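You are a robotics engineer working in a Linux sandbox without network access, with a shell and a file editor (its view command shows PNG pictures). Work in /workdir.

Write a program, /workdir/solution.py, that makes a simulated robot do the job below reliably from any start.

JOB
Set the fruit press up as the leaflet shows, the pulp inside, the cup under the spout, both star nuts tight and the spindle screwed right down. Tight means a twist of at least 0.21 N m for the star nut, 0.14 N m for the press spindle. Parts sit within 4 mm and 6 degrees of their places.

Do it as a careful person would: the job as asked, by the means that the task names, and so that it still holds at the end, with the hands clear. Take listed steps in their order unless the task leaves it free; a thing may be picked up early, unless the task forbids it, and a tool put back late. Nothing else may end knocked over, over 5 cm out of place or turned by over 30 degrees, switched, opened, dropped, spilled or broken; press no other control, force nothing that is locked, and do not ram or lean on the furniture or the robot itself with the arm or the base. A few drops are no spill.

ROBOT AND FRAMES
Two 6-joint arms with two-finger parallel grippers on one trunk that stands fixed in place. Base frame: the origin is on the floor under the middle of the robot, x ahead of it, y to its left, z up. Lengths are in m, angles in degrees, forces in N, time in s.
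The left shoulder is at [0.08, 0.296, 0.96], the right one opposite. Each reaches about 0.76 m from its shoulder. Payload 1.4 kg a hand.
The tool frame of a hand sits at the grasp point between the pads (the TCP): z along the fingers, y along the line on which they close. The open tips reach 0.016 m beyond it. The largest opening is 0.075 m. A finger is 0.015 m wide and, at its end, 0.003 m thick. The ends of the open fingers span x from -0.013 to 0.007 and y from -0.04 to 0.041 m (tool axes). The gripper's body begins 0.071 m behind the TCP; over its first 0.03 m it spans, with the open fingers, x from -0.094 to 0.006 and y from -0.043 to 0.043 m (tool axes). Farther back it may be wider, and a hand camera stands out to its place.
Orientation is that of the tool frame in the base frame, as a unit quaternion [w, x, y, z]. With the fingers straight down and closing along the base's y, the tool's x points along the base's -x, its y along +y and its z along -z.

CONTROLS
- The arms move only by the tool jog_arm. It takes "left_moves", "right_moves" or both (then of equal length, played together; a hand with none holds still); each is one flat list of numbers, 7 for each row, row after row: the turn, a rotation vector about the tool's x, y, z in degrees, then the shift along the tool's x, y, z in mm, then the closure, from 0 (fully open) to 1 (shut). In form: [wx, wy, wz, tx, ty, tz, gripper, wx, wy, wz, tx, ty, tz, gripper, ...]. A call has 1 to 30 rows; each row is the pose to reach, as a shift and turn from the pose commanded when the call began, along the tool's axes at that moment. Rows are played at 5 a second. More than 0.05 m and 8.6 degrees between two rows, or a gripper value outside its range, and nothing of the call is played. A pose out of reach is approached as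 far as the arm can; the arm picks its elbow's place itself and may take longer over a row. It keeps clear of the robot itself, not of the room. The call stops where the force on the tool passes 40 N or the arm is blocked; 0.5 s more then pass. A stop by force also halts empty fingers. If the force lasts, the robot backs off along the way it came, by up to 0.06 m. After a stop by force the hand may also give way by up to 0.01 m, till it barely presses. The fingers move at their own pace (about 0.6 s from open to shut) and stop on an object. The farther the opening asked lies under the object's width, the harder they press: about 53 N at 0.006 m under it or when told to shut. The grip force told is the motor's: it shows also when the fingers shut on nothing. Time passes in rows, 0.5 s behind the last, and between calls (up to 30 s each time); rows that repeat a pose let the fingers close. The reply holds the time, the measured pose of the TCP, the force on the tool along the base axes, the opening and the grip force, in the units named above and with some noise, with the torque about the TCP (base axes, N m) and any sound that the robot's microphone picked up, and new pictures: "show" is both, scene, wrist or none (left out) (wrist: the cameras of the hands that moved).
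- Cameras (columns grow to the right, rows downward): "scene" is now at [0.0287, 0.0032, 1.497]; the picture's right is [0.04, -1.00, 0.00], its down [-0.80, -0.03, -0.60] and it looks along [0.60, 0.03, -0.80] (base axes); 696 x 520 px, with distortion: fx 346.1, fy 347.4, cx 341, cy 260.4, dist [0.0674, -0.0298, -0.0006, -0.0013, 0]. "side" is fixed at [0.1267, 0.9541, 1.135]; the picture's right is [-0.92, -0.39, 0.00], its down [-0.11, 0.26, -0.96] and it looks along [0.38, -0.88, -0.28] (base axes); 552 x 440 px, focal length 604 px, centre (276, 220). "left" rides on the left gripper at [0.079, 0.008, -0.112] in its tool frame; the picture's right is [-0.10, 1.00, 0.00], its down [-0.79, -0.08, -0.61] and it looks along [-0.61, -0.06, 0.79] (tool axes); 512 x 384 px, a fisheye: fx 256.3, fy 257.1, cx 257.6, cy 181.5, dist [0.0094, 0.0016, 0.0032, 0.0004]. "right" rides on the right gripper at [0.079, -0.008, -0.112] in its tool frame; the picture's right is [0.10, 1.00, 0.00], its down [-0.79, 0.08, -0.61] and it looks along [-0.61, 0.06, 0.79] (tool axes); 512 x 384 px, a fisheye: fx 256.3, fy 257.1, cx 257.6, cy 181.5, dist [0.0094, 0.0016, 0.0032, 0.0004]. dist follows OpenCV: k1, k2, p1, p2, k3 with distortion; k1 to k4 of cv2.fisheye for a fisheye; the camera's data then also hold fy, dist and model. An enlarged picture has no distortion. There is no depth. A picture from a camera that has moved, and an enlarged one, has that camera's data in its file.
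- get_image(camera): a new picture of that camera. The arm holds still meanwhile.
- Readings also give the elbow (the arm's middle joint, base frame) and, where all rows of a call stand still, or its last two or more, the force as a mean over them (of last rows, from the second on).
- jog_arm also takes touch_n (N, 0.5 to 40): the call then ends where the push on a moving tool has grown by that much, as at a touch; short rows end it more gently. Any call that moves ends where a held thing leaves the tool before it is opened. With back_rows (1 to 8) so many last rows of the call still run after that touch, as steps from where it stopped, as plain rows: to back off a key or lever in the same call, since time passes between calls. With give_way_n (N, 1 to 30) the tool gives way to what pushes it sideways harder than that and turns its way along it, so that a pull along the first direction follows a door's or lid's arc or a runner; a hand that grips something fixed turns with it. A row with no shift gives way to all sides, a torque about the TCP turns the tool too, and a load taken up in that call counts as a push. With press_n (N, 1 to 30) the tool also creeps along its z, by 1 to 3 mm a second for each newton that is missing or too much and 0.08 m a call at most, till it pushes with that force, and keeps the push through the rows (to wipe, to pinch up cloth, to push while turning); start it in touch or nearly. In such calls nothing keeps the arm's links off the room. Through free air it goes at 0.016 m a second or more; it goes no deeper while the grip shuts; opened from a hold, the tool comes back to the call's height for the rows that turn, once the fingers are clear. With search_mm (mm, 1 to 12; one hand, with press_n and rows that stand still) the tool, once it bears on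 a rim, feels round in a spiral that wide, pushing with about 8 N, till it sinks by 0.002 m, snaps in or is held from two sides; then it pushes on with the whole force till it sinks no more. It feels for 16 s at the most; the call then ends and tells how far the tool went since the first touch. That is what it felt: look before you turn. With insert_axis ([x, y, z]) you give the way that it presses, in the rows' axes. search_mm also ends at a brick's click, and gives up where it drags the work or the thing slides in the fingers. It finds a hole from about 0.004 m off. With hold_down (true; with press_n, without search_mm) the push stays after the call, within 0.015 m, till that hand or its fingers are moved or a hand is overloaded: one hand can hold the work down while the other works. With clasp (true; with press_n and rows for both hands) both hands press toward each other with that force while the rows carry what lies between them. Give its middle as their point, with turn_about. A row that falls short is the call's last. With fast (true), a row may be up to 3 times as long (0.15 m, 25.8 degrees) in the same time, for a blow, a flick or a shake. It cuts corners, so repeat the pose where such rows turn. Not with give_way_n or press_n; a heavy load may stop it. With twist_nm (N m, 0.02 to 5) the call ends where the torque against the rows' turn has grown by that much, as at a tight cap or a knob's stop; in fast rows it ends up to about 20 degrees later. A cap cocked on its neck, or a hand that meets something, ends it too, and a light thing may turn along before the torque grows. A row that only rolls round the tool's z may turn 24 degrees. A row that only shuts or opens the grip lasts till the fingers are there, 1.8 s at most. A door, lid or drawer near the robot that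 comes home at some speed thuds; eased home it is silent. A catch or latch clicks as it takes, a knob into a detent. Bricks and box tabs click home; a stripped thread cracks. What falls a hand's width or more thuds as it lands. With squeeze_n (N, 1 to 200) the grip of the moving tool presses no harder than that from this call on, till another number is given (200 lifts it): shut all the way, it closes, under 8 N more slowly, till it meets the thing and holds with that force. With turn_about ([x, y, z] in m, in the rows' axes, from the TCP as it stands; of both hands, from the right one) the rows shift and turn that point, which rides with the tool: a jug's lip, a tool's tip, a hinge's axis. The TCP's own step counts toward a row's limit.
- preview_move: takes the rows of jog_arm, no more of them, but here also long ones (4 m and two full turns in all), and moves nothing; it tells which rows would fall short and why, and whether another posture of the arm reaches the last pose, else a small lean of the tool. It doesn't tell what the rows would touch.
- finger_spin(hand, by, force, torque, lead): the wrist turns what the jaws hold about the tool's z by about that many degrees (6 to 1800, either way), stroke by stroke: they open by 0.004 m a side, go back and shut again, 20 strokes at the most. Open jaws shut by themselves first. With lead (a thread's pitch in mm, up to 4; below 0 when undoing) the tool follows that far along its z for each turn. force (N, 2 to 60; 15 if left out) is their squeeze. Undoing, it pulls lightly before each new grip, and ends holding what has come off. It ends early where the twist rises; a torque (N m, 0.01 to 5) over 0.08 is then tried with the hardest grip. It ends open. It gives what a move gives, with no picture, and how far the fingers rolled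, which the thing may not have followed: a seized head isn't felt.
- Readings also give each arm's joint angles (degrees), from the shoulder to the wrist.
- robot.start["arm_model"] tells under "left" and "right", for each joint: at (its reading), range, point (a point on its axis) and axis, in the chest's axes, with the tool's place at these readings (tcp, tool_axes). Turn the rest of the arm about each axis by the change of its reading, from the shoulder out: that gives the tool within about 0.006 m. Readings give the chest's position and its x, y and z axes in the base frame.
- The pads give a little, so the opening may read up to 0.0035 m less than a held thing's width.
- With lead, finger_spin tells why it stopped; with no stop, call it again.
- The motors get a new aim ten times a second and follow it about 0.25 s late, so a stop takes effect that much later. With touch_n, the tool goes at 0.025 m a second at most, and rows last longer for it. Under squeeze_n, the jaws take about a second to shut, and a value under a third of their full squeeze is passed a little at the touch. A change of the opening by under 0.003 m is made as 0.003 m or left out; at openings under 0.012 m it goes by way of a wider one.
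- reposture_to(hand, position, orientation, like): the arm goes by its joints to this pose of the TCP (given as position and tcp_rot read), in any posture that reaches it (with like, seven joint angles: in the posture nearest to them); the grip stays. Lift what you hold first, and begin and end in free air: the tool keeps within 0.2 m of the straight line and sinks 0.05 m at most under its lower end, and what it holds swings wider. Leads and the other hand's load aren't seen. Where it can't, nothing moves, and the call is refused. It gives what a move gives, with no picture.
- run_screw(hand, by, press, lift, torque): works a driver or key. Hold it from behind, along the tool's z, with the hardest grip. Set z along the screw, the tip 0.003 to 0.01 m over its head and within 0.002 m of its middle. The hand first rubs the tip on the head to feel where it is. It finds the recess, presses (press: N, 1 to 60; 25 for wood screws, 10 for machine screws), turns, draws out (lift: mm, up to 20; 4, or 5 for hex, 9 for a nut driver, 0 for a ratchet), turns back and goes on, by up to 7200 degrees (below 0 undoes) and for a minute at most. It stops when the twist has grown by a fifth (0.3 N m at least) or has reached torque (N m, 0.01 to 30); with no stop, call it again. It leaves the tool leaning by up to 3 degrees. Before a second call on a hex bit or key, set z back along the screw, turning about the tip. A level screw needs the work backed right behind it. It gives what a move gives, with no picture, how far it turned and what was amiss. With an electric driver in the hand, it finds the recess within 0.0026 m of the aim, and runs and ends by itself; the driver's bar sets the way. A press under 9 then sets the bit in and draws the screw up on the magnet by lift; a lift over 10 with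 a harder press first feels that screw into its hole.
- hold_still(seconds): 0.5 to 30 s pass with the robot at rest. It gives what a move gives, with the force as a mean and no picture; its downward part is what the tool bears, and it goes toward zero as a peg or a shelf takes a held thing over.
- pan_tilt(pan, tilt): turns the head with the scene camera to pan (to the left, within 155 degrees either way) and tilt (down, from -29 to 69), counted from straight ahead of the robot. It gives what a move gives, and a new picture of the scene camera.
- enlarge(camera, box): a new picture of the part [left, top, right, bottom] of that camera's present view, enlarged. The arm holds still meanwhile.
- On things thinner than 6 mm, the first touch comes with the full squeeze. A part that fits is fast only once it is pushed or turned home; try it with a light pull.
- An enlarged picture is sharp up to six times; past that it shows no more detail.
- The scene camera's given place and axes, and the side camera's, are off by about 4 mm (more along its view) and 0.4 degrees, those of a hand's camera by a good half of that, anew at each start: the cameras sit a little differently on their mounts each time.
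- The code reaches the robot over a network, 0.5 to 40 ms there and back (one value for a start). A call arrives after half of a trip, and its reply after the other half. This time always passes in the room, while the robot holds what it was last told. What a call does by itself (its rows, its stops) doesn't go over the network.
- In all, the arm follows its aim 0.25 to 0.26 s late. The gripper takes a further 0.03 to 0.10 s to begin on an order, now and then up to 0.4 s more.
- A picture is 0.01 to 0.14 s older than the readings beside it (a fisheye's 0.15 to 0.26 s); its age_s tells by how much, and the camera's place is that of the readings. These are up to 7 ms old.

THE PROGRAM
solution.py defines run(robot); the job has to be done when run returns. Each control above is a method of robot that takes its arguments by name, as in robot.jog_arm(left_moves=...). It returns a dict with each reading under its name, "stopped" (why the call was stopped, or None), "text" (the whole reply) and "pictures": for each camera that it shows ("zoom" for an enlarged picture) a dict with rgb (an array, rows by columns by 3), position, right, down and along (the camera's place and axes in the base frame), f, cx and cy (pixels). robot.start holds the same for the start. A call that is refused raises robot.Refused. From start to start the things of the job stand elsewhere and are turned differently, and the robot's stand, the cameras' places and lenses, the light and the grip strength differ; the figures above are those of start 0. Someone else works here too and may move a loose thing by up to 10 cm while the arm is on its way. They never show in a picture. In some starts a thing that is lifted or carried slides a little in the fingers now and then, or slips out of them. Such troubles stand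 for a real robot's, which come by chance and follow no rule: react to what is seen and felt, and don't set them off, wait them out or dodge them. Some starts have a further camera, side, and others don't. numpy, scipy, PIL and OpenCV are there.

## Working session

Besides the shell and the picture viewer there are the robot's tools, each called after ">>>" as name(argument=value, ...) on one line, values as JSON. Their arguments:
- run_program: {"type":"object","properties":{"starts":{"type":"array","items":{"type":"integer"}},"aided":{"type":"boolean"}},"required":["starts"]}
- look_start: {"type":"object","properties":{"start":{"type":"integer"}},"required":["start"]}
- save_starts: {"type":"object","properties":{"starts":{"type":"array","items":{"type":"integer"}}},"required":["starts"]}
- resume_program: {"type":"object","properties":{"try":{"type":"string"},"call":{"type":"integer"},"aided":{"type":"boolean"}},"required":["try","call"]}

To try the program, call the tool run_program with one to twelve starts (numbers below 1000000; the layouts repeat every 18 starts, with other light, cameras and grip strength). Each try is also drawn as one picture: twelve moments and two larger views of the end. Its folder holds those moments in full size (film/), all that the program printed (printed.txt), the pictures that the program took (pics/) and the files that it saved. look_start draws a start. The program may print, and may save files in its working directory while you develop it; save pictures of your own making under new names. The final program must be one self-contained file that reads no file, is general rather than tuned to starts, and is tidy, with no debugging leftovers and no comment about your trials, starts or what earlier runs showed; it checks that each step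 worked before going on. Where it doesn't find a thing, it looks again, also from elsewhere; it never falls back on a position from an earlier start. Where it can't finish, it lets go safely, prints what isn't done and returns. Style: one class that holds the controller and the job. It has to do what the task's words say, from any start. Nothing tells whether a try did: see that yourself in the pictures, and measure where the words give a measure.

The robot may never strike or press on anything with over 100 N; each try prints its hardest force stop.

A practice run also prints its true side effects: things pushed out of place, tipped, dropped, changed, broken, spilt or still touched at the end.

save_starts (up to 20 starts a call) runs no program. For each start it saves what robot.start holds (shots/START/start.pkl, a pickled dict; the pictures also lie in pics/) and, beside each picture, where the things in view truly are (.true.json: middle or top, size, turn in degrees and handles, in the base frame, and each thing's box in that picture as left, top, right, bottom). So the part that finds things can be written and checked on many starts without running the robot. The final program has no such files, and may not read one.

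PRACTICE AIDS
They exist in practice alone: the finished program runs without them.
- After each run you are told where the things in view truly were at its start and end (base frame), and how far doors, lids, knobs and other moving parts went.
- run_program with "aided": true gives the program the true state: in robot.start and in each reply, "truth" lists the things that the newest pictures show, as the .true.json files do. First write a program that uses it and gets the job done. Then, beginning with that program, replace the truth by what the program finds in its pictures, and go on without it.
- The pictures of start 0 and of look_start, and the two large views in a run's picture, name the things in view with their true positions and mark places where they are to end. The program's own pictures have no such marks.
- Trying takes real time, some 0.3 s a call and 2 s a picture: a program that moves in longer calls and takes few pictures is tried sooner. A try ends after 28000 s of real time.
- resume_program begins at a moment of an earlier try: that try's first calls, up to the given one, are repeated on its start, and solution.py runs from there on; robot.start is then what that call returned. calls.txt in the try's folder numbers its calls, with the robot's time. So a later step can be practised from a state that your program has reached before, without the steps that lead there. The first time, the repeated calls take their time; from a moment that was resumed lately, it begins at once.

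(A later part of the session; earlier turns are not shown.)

```bash
cd /workdir && ls && ls src tmp && wc src/*.py && cat tmp/ed.py && cat tmp/e1.py
```

```text
__pycache__
build.sh
dev.py
dev2.py
devlib.py
old
pics
press.py
runs
shots
solution.py
src
start0
survey
tmp
src:
a_frames.py
b_shapes.py
b_z_arm.py
c_parts.py
d_pictures.py
f_core.py
g_see.py
h_plan.py
i_handle.py
j_screw.py
k_job.py

tmp:
__pycache__
arm12.pkl
arm8.pkl
armfit.py
armmodel.py
b1.py
b2.py
b3.py
basefit.pkl
basefit.py
bundle.py
cam.py
crop.py
cupfit.py
cupfit2.py
dim.py
dim_sp.py
dim_st.py
e1.py
e2.py
e3.py
e4.py
e5.py
e6.py
e7.py
ed.py
fake.py
fits.py
found.pkl
found2.pkl
g0.png
g1.png
g1.py
g2.png
ghost.py
k1.py
kin.py
m.png
m2.png
m3.png
meas.py
mont.py
nutfit.py
off.py
partfit.py
r1.py
runs
rz.py
spfit.py
stat.py
stat2.py
stfit.py
strfit.py
sv.py
sv2.py
sv3.py
t.py
t1.py
t2.py
t3.py
t5.py
tmp
truth.py
vis.py
w1.py
z1.py
  112   399  2732 src/a_frames.py
  158  1103  7144 src/b_shapes.py
  108   906  5421 src/b_z_arm.py
  196  1738 12435 src/c_parts.py
  252  1931 13062 src/d_pictures.py
  365  2355 19902 src/f_core.py
  218  1440 12564 src/g_see.py
  121   919  7672 src/h_plan.py
  183  1016  9562 src/i_handle.py
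   99   588  5273 src/j_screw.py
  101   357  3987 src/k_job.py
 1913 12752 99754 total
def sub(path,a,b,count=1):
    path='/workdir/src/'+path if '/' not in path else path
    s=open(path).read(); assert a in s,(path,a); open(path,'w').write(s.replace(a,b,count))
def cut(path,a,b,new):
    path='/workdir/src/'+path if '/' not in path else path
    s=open(path).read(); i=s.index(a); k=s.index(b,i) if b else len(s); open(path,'w').write(s[:i]+new+s[k:])
from ed import *
# ---- shapes
sub('b_shapes','ANY, LIGHT, RED, DARK, WOOD, BROWN, GREY = range(7)\n','ANY, LIGHT, RED, DARK, WOOD, BROWN, GREY, SHADE = range(8)\n')
sub('b_shapes','''TINTS = np.array([[0, 0, 0], [.6, .2, .2], [1, -.5, -.5], [-.33, -.33, -.33], [.1, .9, -1], [-.2, -.4, -.4], [-.5, -.3, -.1]],
                 np.float32)''','''TINTS = np.array([[0, 0, 0], [.6, .2, .2], [1, -.5, -.5], [-.33, -.33, -.33], [.1, .9, -1], [-.2, -.4, -.4], [-.5, -.3, -.1],
                  [0, 0, 0]], np.float32)''')
sub('c_parts','circle(72, 64.7, ANY)[3:-2]','circle(72, 64.7, SHADE)[3:-2]')
cut('c_parts','def stave_shape','def rack_shape','''def stave_shape():
    """The ends are chamfered. A face seen at a grazing angle mirrors its surroundings, so its near edge is the one that shows."""
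    section = oblong(-STAVE_WIDTH / 2, STAVE_WIDTH / 2, -STAVE_THICKNESS / 2, STAVE_THICKNESS / 2)
    edges, walls = [], sides(section, 0)
    for (a, b, n), (_, _, m) in zip(walls, walls[1:] + walls[:1]):
        edges.append(line(b + 3 * UP, b + (STAVE_LENGTH - 3) * UP, -n - m, WOOD, (n - 0.1 * m, m - 0.1 * n), 5))
        ends, bevel, step = np.array([a, b]) - np.outer([-1.8, 1.8], unit(b - a)), unit(n - UP), norm(b - a) ** 0.5 / 4.5
        edges += [line(*(ends + 1.5 * UP), UP - n, WOOD, (n, bevel), step), line(*(ends - 1.5 * n), UP - n, WOOD, (bevel, -UP), step)]
        edges += [line(*(ends + STAVE_LENGTH * UP - 1.5 * d), -n - UP, ANY, step=norm(b - a) / 7) for d in (n, UP)]
    return shape(edges, [], [prism(section, 0.6, STAVE_LENGTH - 0.6)], [(WOOD, points([0, -8, 8], [0], [45, 8, 26, 64, 82]))],
                 [points([-19, 19], [0], [15, 45, 75]), points([0], [0], [-8, 98])], 180, 92, 0.45)


''')
sub('c_parts','''    body, stave = oblong(-96.2, 96.2, -46, 46), stave_shape()
''','''    body, stave = oblong(-96.2, 96.2, -46, 46), SHAPES["stave"]["edges"][::2]
''')
sub('c_parts','''        edges.append(stave["edges"][(stave["edges"][:, 2] > 0.08) | (stave["edges"][:, 2] > 0.02) & (np.arange(len(stave["edges"])) % 3 == 0)] + np.r_[RACK_POCKETS[k][:3, 3], np.zeros(13)])
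        solids.append(prism(oblong(x - 12, x + 12, y - 4.5, y + 4.5), z, z + STAVE_LENGTH))
''','''        edges.append(stave[stave[:, 2] > 0.02] + np.r_[RACK_POCKETS[k][:3, 3], np.zeros(13)])
        solids.append(prism(oblong(x - 12, x + 12, y - 4.5, y + 4.5), z, z + STAVE_LENGTH - 0.6))
''')
sub('c_parts','''    "rack": rack_shape([]),
''','')
sub('c_parts','''0, 23, 0.35),
}

''','''0, 23, 0.35),
}
SHAPES["rack"] = rack_shape([])
''')
sub('c_parts','SPINDLE_THREAD, SPINDLE_COLLAR, KNOB_BOTTOM, KNOB_TOP, KNOB_RADIUS = 41.7, 57.0, 70.0, 83.0, 26.0','SPINDLE_THREAD, SPINDLE_COLLAR, KNOB_BOTTOM, KNOB_TOP, KNOB_RADIUS = 41.7, 56.6, 68.5, 83.6, 26.2')
cut('c_parts','def spindle_shape','def beam_shape','''def spindle_shape():
    middle, neck = (KNOB_BOTTOM + KNOB_TOP) / 2, SPINDLE_COLLAR + 5.2
    star = around(1, 0, n=48)[:, :2] * (KNOB_RADIUS - 3.6 * np.cos(np.arange(48) * math.pi / 6) ** 2)[:, None]
    knob = [edge_rows([(a + b) / 2], unit(b - a), unit(-n - cap), DARK, (n, cap))
            for z, cap in ((KNOB_BOTTOM + 1.3, -UP), (KNOB_TOP - 1.3, UP)) for a, b, n in sides(star, z)]
    knob += [edge_rows([(a + b) / 2], unit(b - a), -n, ANY) for a, b, n in sides(star * 0.948, KNOB_TOP)[::2]]
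    return shape([*knob, circle(3.2, 0.3, ANY, cap=-1)[::2], circle(10, SPINDLE_COLLAR, ANY, cap=-1), circle(10, neck, ANY)],
                 [(0, 0, 5.15, 4, SPINDLE_THREAD, ANY), (0, 0, 9.6, neck + 1, KNOB_BOTTOM, DARK)],
                 [tube(5, 0.5, SPINDLE_COLLAR), tube(9.3, SPINDLE_COLLAR, KNOB_BOTTOM), tube(24.6, KNOB_BOTTOM + 1, KNOB_TOP - 1)],
                 [(DARK, points([0], [0], [middle]), around(19, KNOB_BOTTOM + 3), around(19, KNOB_TOP - 3))],
                 [points([0], [-34, 34], [middle]), points([0], [-26, 26], [KNOB_BOTTOM - 14, KNOB_TOP + 12])], 0, 88, 0.6, (0, 15, 30))


''')
sub('c_parts','KNOB_RADIUS - 4.9, KNOB_BOTTOM - 3))','KNOB_RADIUS - 4.9, KNOB_BOTTOM - 1.5))')
sub('c_parts','shift(KNOB_RADIUS, 0, -KNOB_BOTTOM)]','shift(KNOB_RADIUS, 0, -KNOB_BOTTOM - 1)]')
# ---- grips
sub('c_parts','roll=0.0, wobble=0.8):','roll=0.0, wobble=(0.8, 2.5, 0.8)):')
sub('c_parts',"and by how many degrees the thing may rock between the pads.","and by how many degrees the thing may turn about the tool's axes.")
sub('c_parts','-s * flare, 2.5)]\n','''-s * flare, (2.5, 2.5, 0.8))]


def stave_grips(z, yaw, width, opening, cost=0.0):
    return grips((0, 0, z), [yaw], TILTS, width, opening, cost, wobble=(0.6, 1.2, 0.8))
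''')
cut('c_parts','    "stave": (grips((0, 0, 72)','    "hoop": wall','''    "stave": stave_grips(72, 0, 9, 20) + stave_grips(79, 0, 9, 17, 0.3) + stave_grips(76, 90, 24, 30, 0.4) + stave_grips(86, 90, 24, 30, 0.8),
''')
sub('c_parts','wall_grips(54.7, 13, 15.5, 28)','wall_grips(54.7, 13, 15.5, 32)')
sub('c_parts','range(-24, 127, 6), 52, 68)','range(-24, 127, 6), 53, 68)')
sub('c_parts','grips((-17, 0, 76.5), [0], [90], 13, 28)','grips((-16, 0, 76), [0], [90], 15, 30)')
sub('c_parts','grips((0, 0, 64), [0], range(30, 151, 12), 19, 34, 2.0)','grips((0, 0, 62), [0], range(30, 151, 12), 19.5, 34, 2.0)')
# ---- pictures
cut('d_pictures','def candidates','def unblocked','''def candidates(pic, model, rest, ground, others):
    """The frames where the model's colours fit best, for a thing that lies as rest does on one of the points ground.

    Colours tell little of the heading of a thing on its side, so it gets a candidate for each heading.
    """
    colour, anchor = model["inside"][0][0], apply(rest, model["inside"][0][1][0])
    ground = ground[LIKENESS[colour, colours_at(pic, ground + anchor[2] * UP)] > 0.45]
    ground = ground[unblocked(ground + anchor[2] * UP, pic["frame"][:3, 3], others)]
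    period = model["period"] if lean(rest) < 1 else 360
    found, best = [], []
    for yaw in np.arange(0, period, 6 if model["radius"] > 0.1 else 10) if period else [0]:
        T = spun(2, yaw) @ frame(-anchor * [1, 1, 0]) @ rest
        score = colour_match(pic, model, T, ground)
        found += [(score[i], frame(ground[i]) @ T) for i in np.argsort(-score)[:12 if period else 400] if score[i] > 0.4]
    count, apart, turned = (5, 0.012, 0.3) if lean(rest) < 1 else (24, 0.04, 0.1)
    for score, T in sorted(found, key=lambda f: -f[0]):
        if len(best) < count and all(norm((T - B)[:3] @ np.r_[model["inside"][0][1][0], 1]) > apart or norm(rotvec(inv(B) @ T)) > turned for B in best):
            best.append(T)
    return best


''')
cut('d_pictures','def seen_edges','def edge_geometry','''def facing_edges(pic, model, T):
    """The edges of the model at T that would show if nothing else were there."""
    eye = apply(inv(T), pic["frame"][:3, 3])
    E = edges_from(model, eye)
    view = unit(eye - E[:, :3])
    E = E[((view * E[:, 10:13]).sum(1) * (view * E[:, 13:16]).sum(1) <= 0) & (np.abs((view * E[:, 3:6]).sum(1)) < 0.97)]
    return E[~hidden(model["solids"], E[:, :3] + 2 * MM * (E[:, 10:13] + E[:, 13:16]), eye)]


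def in_view(pic, E, T, blockers):
    E = E[in_picture(pic, pixels(pic, apply(T, E[:, :3])))]
    return E[unblocked(apply(T, E[:, :3]), pic["frame"][:3, 3], blockers)]


''')
cut('d_pictures','def contrast','def likely_frames','''def contrast(E, inner, outer):
    """How strongly each pair of colours (edge, place, colour) on the two sides speaks for its edge.

    Wood may be lit or in shade, so any step also counts for it as far as it leads to a yellower colour. The edges
    within the red press count for its own tints alone.
    """
    tint, step, level = E[:, 9].astype(int)[:, None], inner - outer, (inner + outer) / 2
    yellowing = (level[..., 2] * step[..., 1] - level[..., 1] * step[..., 2]) / (level[..., 1] + level[..., 2] + 30) ** 2
    step = step / (level.max(2, keepdims=True) + 40)
    size, toward = 0.58 * np.linalg.norm(step, axis=2), (step * TINTS[tint]).sum(2)
    red = [(c[..., 0] > 1.5 * c[..., 1] + 8) & (c[..., 2] > 0.8 * c[..., 1]) for c in (inner, outer)]
    foreign = red[0] & np.isin(tint, (ANY, WOOD, DARK, GREY)) & (red[1] | (tint != ANY))
    return np.select([foreign, np.isin(tint, (ANY, SHADE)), tint == WOOD], [0, size, np.maximum(toward, np.minimum(size, 10 * yellowing))], toward)


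''')
sub('d_pictures','E = seen_edges(pic, model, prior, blockers)','E = in_view(pic, facing_edges(pic, model, prior), prior, blockers)')
sub('d_pictures','contrast(E, a - b, (a + b) / 2)','contrast(E, a, b)')
sub('d_pictures','contrast(E, V[:, 2:] - V[:, :-2], V[:, 1:-1])','contrast(E, V[:, 2:], V[:, :-2])')
sub('d_pictures','''    Gives the frame, the share of the edges that were met there, and the information that they hold on its nudge.
''','''    Gives the frame, the share of the edges in view that were met there, the merit (the share of all edges, with
    those out of view counted half), and the information that the edges hold on the frame's nudge.
''')
sub('d_pictures','''            E = seen_edges(pic, model, T, blockers)
        if len(E) < 12:
            return prior, 0.0, np.zeros((6, 6))
''','''            facing = facing_edges(pic, model, T)
            E = in_view(pic, facing, T, blockers)
        if len(E) < 12:
            return {"frame": prior, "share": 0.0, "merit": 0.0, "information": np.zeros((6, 6))}
''')
sub('d_pictures','''    return T, float(np.mean((np.abs(d - J @ x) < 0.6 * finest) & (strength > 0))), H
''','''    share = float(np.mean((np.abs(d - J @ x) < 0.6 * finest) & (strength > 0)))
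    return {"frame": T, "share": share, "merit": 0.5 + (share - 0.5) * len(E) / len(facing), "information": H}
''')
sub('d_pictures','if fits[0][1] < 0.88 else','if fits[0]["share"] < 0.88 else')
sub('d_pictures','''    return max(fits, key=lambda f: f[1] - 0.004 * gap_to(prior, f[0]) @ np.linalg.solve(covariance, gap_to(prior, f[0])))
''','''    gaps = np.array([gap_to(prior, fit["frame"]) for fit in fits])
    return fits[np.argmax([quality(fit) for fit in fits] - 0.0035 * (gaps * np.linalg.solve(covariance, gaps.T).T).sum(1))]
''')
sub('d_pictures','def best_fit(','''def quality(fit):
    return (fit["share"] + 2 * fit["merit"]) / 3 if fit["share"] > 0.5 else fit["share"]


def best_fit(''')
sub('d_pictures','''            T, share, _ = fit_edges(pic, model, guess, doubt((6, 6, 0.5), (0.3, 0.3, 6)), blockers, reach=0.006)
            found.append((share + colour_match(pic, model, T, blockers=blockers)[0], T))
''','''            lever = guess[:3, 3] - apply(guess, model["inside"][0][1][0])
            covariance = doubt((6, 6, 0.5), (0.3, 0.3, 6), lever=lever * [1, 1, 0]) + doubt(0, (0, 0, 12 * (len(model["phases"]) > 1)), guess)
            fit = fit_edges(pic, model, guess, covariance, blockers, reach=0.006)
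            found.append((quality(fit) + colour_match(pic, model, fit["frame"], blockers=blockers)[0], fit["frame"]))
''')
```

```bash
cd /workdir && cat src/a_frames.py src/b_shapes.py src/b_z_arm.py
```

```text
"""Sets up the fruit press as its leaflet shows.

The parts are found by colour and measured by fitting their edges to the pictures. The press base serves as
the landmark on which both arms and all cameras are calibrated. Grips and paths are chosen for reach and clearance.
"""
import functools
import itertools
import math

import cv2
import numpy as np
from scipy.spatial.transform import Rotation

MM = 0.001
UP = np.array([0.0, 0.0, 1.0])


# ---------------------------------------------------------------- frames

def frame(p=(0, 0, 0), R=None):
    T = np.eye(4)
    T[:3, 3] = p
    if R is not None:
        T[:3, :3] = R
    return T


def rot(w):
    return cv2.Rodrigues(np.asarray(w, float))[0]


def rotvec(R):
    return Rotation.from_matrix(R[:3, :3]).as_rotvec()


def turns(axis, a):
    """Rotations by the angles a (radians) about one of the three axes."""
    R = np.zeros(np.shape(a) + (3, 3))
    i, j = (axis + 1) % 3, (axis + 2) % 3
    R[..., axis, axis] = 1
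    R[..., i, i] = R[..., j, j] = np.cos(a)
    R[..., j, i] = np.sin(a)
    R[..., i, j] = -np.sin(a)
    return R


def spun(axis, deg):
    return frame(R=turns(axis, math.radians(deg)))


def flat(x, y, z, yaw=0.0):
    return frame((x, y, z)) @ spun(2, yaw)


def shift(x=0.0, y=0.0, z=0.0):
    """A frame shifted by so many millimetres."""
    return frame(np.array([x, y, z]) * MM)


def raised(T, mm):
    return shift(z=mm) @ T


def inv(T):
    return frame(-T[:3, :3].T @ T[:3, 3], T[:3, :3].T)


def apply(T, P):
    return np.asarray(P, float) @ T[:3, :3].T + T[:3, 3]


def nudged(T, x):
    """T shifted by x[:3] and turned about its own origin by x[3:], both in the outer axes."""
    return frame(T[:3, 3] + x[:3], rot(x[3:]) @ T[:3, :3])


def gap_to(A, B):
    """The nudge that takes A to B."""
    return np.r_[B[:3, 3] - A[:3, 3], rotvec(B[:3, :3] @ A[:3, :3].T)]


def unit(v):
    v = np.asarray(v, float)
    return v / np.maximum(np.linalg.norm(v, axis=-1, keepdims=True), 1e-12)


def norm(v):
    return float(np.linalg.norm(v))


def heading(v):
    return math.degrees(math.atan2(v[1], v[0]))


def wrap(deg, period=360.0):
    return (deg + period / 2) % period - period / 2


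def lean(T):
    return math.degrees(math.acos(min(1.0, max(-1.0, T[2, 2]))))


def spread(mm, deg):
    """A nudge from one value or three for the shift and for the turn."""
    return np.r_[np.ones(3) * mm * MM, np.radians(np.ones(3) * deg)]


def doubt(mm, deg, T=np.eye(4), lever=(0, 0, 0)):
    """The covariance of a nudge, from standard deviations along the axes of T, for a frame that lies lever from the pivot."""
    A = np.kron(np.eye(2), T[:3, :3]) * spread(mm, deg)
    A[:3] += np.cross(A[3:].T, lever).T
    return A @ A.T


# ---------------------------------------------------------------- shapes (drawn in mm)

ANY, LIGHT, RED, DARK, WOOD, BROWN, GREY = range(7)
TINTS = np.array([[0, 0, 0], [.6, .2, .2], [1, -.5, -.5], [-.33, -.33, -.33], [.1, .9, -1], [-.2, -.4, -.4], [-.5, -.3, -.1]],
                 np.float32)
# How far a colour seen (column) stands for the colour expected (row).
LIKENESS = np.eye(7)
LIKENESS[BROWN, [WOOD, DARK]], LIKENESS[WOOD, BROWN], LIKENESS[DARK, GREY], LIKENESS[GREY, DARK] = 0.6, 0.5, 0.3, 0.3


def edge_rows(P, tangent, side, tint, faces=None):
    """Edge samples: place, tangent, the side with more of the tint, the tint, and two face normals.

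    An edge with face normals counts only where it is an outline, with just one of the two faces in view.
    """
    columns = (np.asarray(P) * MM, tangent, side, [tint]) + (faces or (np.zeros(3), np.zeros(3)))
    return np.hstack([np.broadcast_to(c, (len(P), np.shape(c)[-1])) for c in columns])


def line(a, b, side, tint, faces=None, step=4.0):
    a, b = np.array(a, float), np.array(b, float)
    n = max(2, round(norm(b - a) / step))
    return edge_rows(a + (b - a) * ((np.arange(n) + 0.5) / n)[:, None], unit(b - a), unit(side), tint, faces)


def sides(corners, z):
    """Ends and outward normal of each side of a level polygon whose corners run anticlockwise."""
    C = np.c_[np.array(corners, float), np.full(len(corners), z)]
    return [(a, b, np.cross(unit(b - a), UP)) for a, b in zip(C, np.roll(C, -1, 0))]


def outline(corners, z, tint, inward=1, trim=1.5):
    return np.vstack([line(a + trim * unit(b - a), b - trim * unit(b - a), -inward * n, tint) for a, b, n in sides(corners, z)])


def slab(corners, z0, z1, tint, trim=1.5, step=4.0):
    """The outline edges of an upright prism."""
    out = []
    for z, cap in ((z0, -UP), (z1, UP)):
        out += [line(a + trim * unit(b - a), b - trim * unit(b - a), -n - cap, tint, (n, cap), step) for a, b, n in sides(corners, z)]
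    walls = sides(corners, z0)
    if z1 - z0 > 4 * trim:
        out += [line(b + trim * UP, b + (z1 - z0 - trim) * UP, -n - m, tint, (n, m), step)
                for (_, b, n), (_, _, m) in zip(walls, walls[1:] + walls[:1])]
    return np.vstack(out)


def around(r, z, at=(0, 0), n=12):
    a = np.arange(n) * 2 * math.pi / n
    return np.c_[at[0] + r * np.cos(a), at[1] + r * np.sin(a), np.full(n, z)]


def circle(r, z, tint, side=(-1, 0), at=(0, 0), cap=0):
    """A level circle; side is (outward, upward). With cap it is a cylinder's upper (1) or lower (-1) outline."""
    n = int(np.clip(1.6 * r, 24, 90))
    out = around(1, 0, n=n)
    if cap:
        return edge_rows(around(r, z, at, n), np.cross(UP, out), -out - cap * UP, tint, (out, cap * UP))
    return edge_rows(around(r, z, at, n), np.cross(UP, out), out * side[0] + UP * side[1], tint)


def oblong(x0, x1, y0, y1):
    return [(x0, y0), (x1, y0), (x1, y1), (x0, y1)]


def decagon(apothem):
    return around(apothem / math.cos(math.pi / 10), 0, n=10)[:, :2]


def points(xs, ys, zs):
    return np.array(list(itertools.product(xs, ys, zs)), float)


def tube(r, z0, z1, bore=0.0, at=(0, 0)):
    return "tube", np.array([at[0], at[1], bore, r, z0, z1]) * MM


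def prism(corners, z0, z1):
    walls = [np.r_[n, n @ a * MM] for a, _, n in sides(corners, 0)]
    return "hull", np.vstack(walls + [[0, 0, 1, z1 * MM], [0, 0, -1, -z0 * MM]])


def shape(edges=(), barrels=(), solids=(), inside=(), outside=(), period=0, radius=0, rough=0.6, phases=(0,)):
    """A thing's model.

    barrels are upright cylinders (x, y, r, z0, z1, tint), whose outlines depend on the view; inside lists
    (colour, points) that the thing covers and outside points just clear of it; period is the turn after which it
    is the same to hold (0 if it is round), radius bounds it from its origin, rough tells how far it may miss the
    thing, and phases are the turns at which a fit has to begin if it is round but for its lobes.
    """
    return {"edges": np.vstack([np.zeros((0, 16)), *edges]), "barrels": list(barrels), "solids": list(solids),
            "inside": [(c, np.vstack(P) * MM) for c, *P in inside], "outside": np.vstack([np.zeros((0, 3)), *outside]) * MM,
            "period": period, "radius": radius * MM, "rough": rough * MM, "phases": phases}


def joined(model, parts):
    """The model with the edges and solids of parts (model, frame) that sit level on it."""
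    edges, solids = [model["edges"]], list(model["solids"])
    for part, T in parts:
        E = part["edges"].copy()
        for first in (0, 3, 6, 10, 13):
            E[:, first:first + 3] = E[:, first:first + 3] @ T[:3, :3].T + T[:3, 3] * (first == 0)
        edges.append(E)
        for kind, s in part["solids"]:
            if kind == "hull":
                solids.append((kind, np.c_[s[:, :3] @ T[:3, :3].T, s[:, 3] + s[:, :3] @ T[:3, :3].T @ T[:3, 3]]))
            else:
                solids.append((kind, np.r_[apply(T, [*s[:2], 0])[:2], s[2:4], s[4:] + T[2, 3]]))
    return dict(model, edges=np.vstack(edges), solids=solids)


def edges_from(model, eye):
    out = [model["edges"]]
    for x, y, r, z0, z1, tint in model["barrels"]:
        d = eye[:2] / MM - (x, y)
        half = math.degrees(math.acos(min(1.0, r / max(norm(d), 1e-6))))
        for s in (1, -1):
            e = spun(2, heading(d) + s * half)[:3, 0]
            out.append(line(e * r + [x, y, z0], e * r + [x, y, z1], -e, tint, step=3))
    return np.vstack(out)


def hidden(solids, P, eye, skin=0.4 * MM):
    """Which of the points P lie behind one of the solids, each shrunk by skin, as seen from eye."""
    D = eye - P
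    out = np.zeros(len(P), bool)
    for kind, s in solids:
        if kind == "hull":
            rate = D @ s[:, :3].T
            t = (s[:, 3] - skin - P @ s[:, :3].T) / np.where(np.abs(rate) < 1e-9, 1e-9, rate)
            enter = np.where(rate <= -1e-9, t, 0).max(1).clip(0)
            out |= enter < np.where(rate > -1e-9, t, 1).min(1).clip(None, 1)
        else:
            dz = np.where(np.abs(D[:, 2]) < 1e-9, 1e-9, D[:, 2])
            ta, tb = (s[4] + skin - P[:, 2]) / dz, (s[5] - skin - P[:, 2]) / dz
            t0, t1 = np.minimum(ta, tb).clip(0), np.maximum(ta, tb).clip(None, 1)
            q, d = P[:, :2] - s[:2], D[:, :2]
            tm = np.clip(-(q * d).sum(1) / ((d * d).sum(1) + 1e-12), t0, np.maximum(t0, t1))
            r0, r1, rm = (np.hypot(*(q + d * t[:, None]).T) for t in (t0, t1, tm))
            out |= (t0 < t1) & (rm < s[3] - skin) & (np.maximum(r0, r1) > s[2] + skin)
    return out


def distance(solids, P):
    """Distance from the points P to the nearest of the solids, negative inside."""
    out = np.full(len(P), np.inf)
    for kind, s in solids:
        if kind == "hull":
            d = (P @ s[:, :3].T - s[:, 3]).max(1)
        else:
            r = np.hypot(P[:, 0] - s[0], P[:, 1] - s[1])
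            across = np.maximum(r - s[3], s[2] - r) if s[2] else r - s[3]
            along = np.maximum(s[4] - P[:, 2], P[:, 2] - s[5])
            d = np.hypot(across.clip(0), along.clip(0)) + np.maximum(across, along).clip(None, 0)
        out = np.minimum(out, d)
    return out


# ---------------------------------------------------------------- arm geometry

HANDS = ("left", "right")
SIDE = {"left": 1, "right": -1}
UPPER_ARM, FOREARM, WRIST = 0.264, math.hypot(0.245, 0.06), 0.074
FOREARM_KINK = math.atan2(0.06, 0.245)
TCP_FROM_WRIST = np.array([0.044, 0.0, 0.1663])
TOOL_AXES = np.array([[0.0, 0, 1], [0, 1, 0], [-1, 0, 0]])
JOINT_LOW = np.radians([-148, -88, 22, -88, -88, -118])
JOINT_HIGH = np.radians([148, 118, 175, 88, 88, 118])
JOINT_STIFFNESS = np.array([80.0, 80, 80, 10, 10, 10])
JOINT_FRICTION = np.radians([0.28, 1.15, 0.95, 0.75, 0.75, 0.58])
JOINT_SCATTER = np.radians([0.08, 0.2, 0.25, 0.2, 0.13, 0.13])


def chain(shoulder, q):
    """Tool frames for joint angles q (..., 6), with a point on each joint's axis and its direction."""
    q = np.asarray(q, float)
    R1 = turns(2, q[..., 0])
    fore = q[..., 1] + q[..., 2] - math.pi / 2
    R4 = R1 @ turns(1, fore + q[..., 3])
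    R5 = R4 @ turns(2, q[..., 4])
    p2 = shoulder + 0.02 * R1[..., 0]
    p3 = p2 + UPPER_ARM * (R1 @ turns(1, q[..., 1]))[..., 2]
    p4 = p3 + FOREARM * (R1 @ turns(1, fore - FOREARM_KINK))[..., 0]
    p5 = p4 + WRIST * R4[..., 0]
    T = np.zeros(q.shape[:-1] + (4, 4))
    T[..., :3, :3] = R5 @ turns(0, q[..., 5]) @ TOOL_AXES
    T[..., :3, 3] = p5 + T[..., :3, :3] @ TCP_FROM_WRIST
    T[..., 3, 3] = 1
    points = np.stack([p2 * 0 + shoulder, p2, p3, p4, p5, p5], -2)
    return T, points, np.stack([R1[..., 2], R1[..., 1], R1[..., 1], R1[..., 1], R4[..., 2], R5[..., 0]], -2)


def joints_for(shoulder, T):
    """Joint angles that bring the tool to the frames T (..., 4, 4); a frame out of reach straightens the elbow."""
    w = T[..., :3, 3] - T[..., :3, :3] @ TCP_FROM_WRIST - shoulder
    q1 = np.arctan2(w[..., 1], w[..., 0])
    M = turns(2, -q1) @ T[..., :3, :3] @ TOOL_AXES.T
    pitch = np.arctan2(-M[..., 2, 0], M[..., 0, 0])
    r = np.hypot(w[..., 0], w[..., 1]) - 0.02 - WRIST * np.cos(pitch)
    z = w[..., 2] + WRIST * np.sin(pitch)
    bend = np.arccos(np.clip((r * r + z * z - UPPER_ARM ** 2 - FOREARM ** 2) / (2 * UPPER_ARM * FOREARM), -1, 1))
    q2 = np.arctan2(r, z) - np.arctan2(FOREARM * np.sin(bend), UPPER_ARM + FOREARM * np.cos(bend))
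    q3 = bend + FOREARM_KINK
    q4 = (pitch - q2 - q3 + 1.5 * math.pi) % (2 * math.pi) - math.pi
    return np.stack([q1, q2, q3, q4, np.arcsin(M[..., 1, 0].clip(-1, 1)), np.arctan2(-M[..., 1, 2], M[..., 1, 1])], -1)


def joint_room(q):
    """Degrees left to the nearest joint limit."""
    return np.degrees(np.minimum(q - JOINT_LOW, JOINT_HIGH - q).min(-1))


def hand_frame(p, yaw, tilt=0.0):
    """The tool at p with level jaws, its fingers tilted from straight down toward the heading yaw."""
    return frame(p) @ spun(2, yaw) @ spun(1, 180 - tilt)


def jacobian(shoulder, q, point):
    """How a point that rides with the tool is nudged by each joint."""
    _, P, axes = chain(shoulder, q)
    return np.vstack([np.cross(axes, point - P).T, axes.T])


# ---------------------------------------------------------------- the gripper (tool frame, mm)

FULL_OPENING = 75.0
# Along a finger: z, the x of its two edges, its thickness.
FINGER = np.array([[16, -8, 4, 3], [8, -13, 6, 5], [0, -17, 6, 7.5], [-20, -30, 6, 15], [-40, -46, 6, 23], [-58, -70, 6, 27], [-71, -94, 6, 27]])


@functools.lru_cache(maxsize=None)
def hand_spheres(side, opening):
    """Spheres (x, y, z, radius) in metres that cover the hand; those away from the fingertips include a margin."""
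    out = []
    for z in (16, 12, 8, 4, 0, -5, -10, -16, -23, -31, -40, -49, -58, -66):
        x0, x1, thickness = (np.interp(-z, -FINGER[:, 0], FINGER[:, k]) for k in (1, 2, 3))
        r = min(thickness / 2, 7.0)
        for x in np.linspace(x0 + r, x1 - r, math.ceil((x1 - x0) / (1.2 * r + 2))):
            out += [(x, s * (opening / 2 + y), z, r + max(0, -z - 30) / 12) for s in (1, -1) for y in {r, thickness - r}]
    out += [(x, y, -81, 16) for x in np.linspace(-83, -5, 6) for y in np.linspace(-32, 32, 5)]
    out += [(-44, 0, z, 36) for z in (-115, -140, -165)] + [(-80, 0, -112, 20)]
    out += [(x, 8 * side, -122, 11) for x in range(0, 80, 12)] + [(86, 8 * side, -121, 19)]
    return np.array(out) * MM


def hand_solids(opening):
    """The fingers and the gripper's body, as they hide things from a camera."""
    solids = [prism(oblong(-94, 6, -70, 70), -190, -62)]
    for s, (near, far) in itertools.product((1, -1), ((0, 2), (2, 4), (4, 6))):
        (z0, x0, _, t0), (z1, x1, _, t1) = FINGER[near], FINGER[far]
        back, outer = unit([z1 - z0, 0, x0 - x1]), unit([0, s * (z0 - z1), t1 - t0])
        planes = [[0, 0, 1, z0], [0, 0, -1, -z1], [1, 0, 0, 6], [0, -s, 0, -opening / 2], [*back, back @ [x0, 0, z0]],
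                  [*outer, outer @ [0, s * (opening / 2 + t0), z0]]]
        solids.append(("hull", np.array(planes) * [1, 1, 1, MM]))
    return solids


def arm_spheres(shoulder, Q, spheres):
    """For each posture in Q the centres of the hand's spheres, the wrist's and the forearm's, and their radii."""
    T, P, axes = chain(shoulder, Q)
    links = [P[:, 4] + 0.07 * axes[:, 4], P[:, 4] + 0.035 * axes[:, 4], (P[:, 3] + P[:, 4]) / 2]
    links += [P[:, 3] + t * (P[:, 2] - P[:, 3]) for t in (0, 0.2, 0.4)]
    centres = np.einsum("qij,nj->qni", T[:, :3, :3], spheres[:, :3]) + T[:, None, :3, 3]
    return np.concatenate([centres, np.stack(links, 1)], 1), np.r_[spheres[:, 3], np.full(len(links), 0.05)]
```

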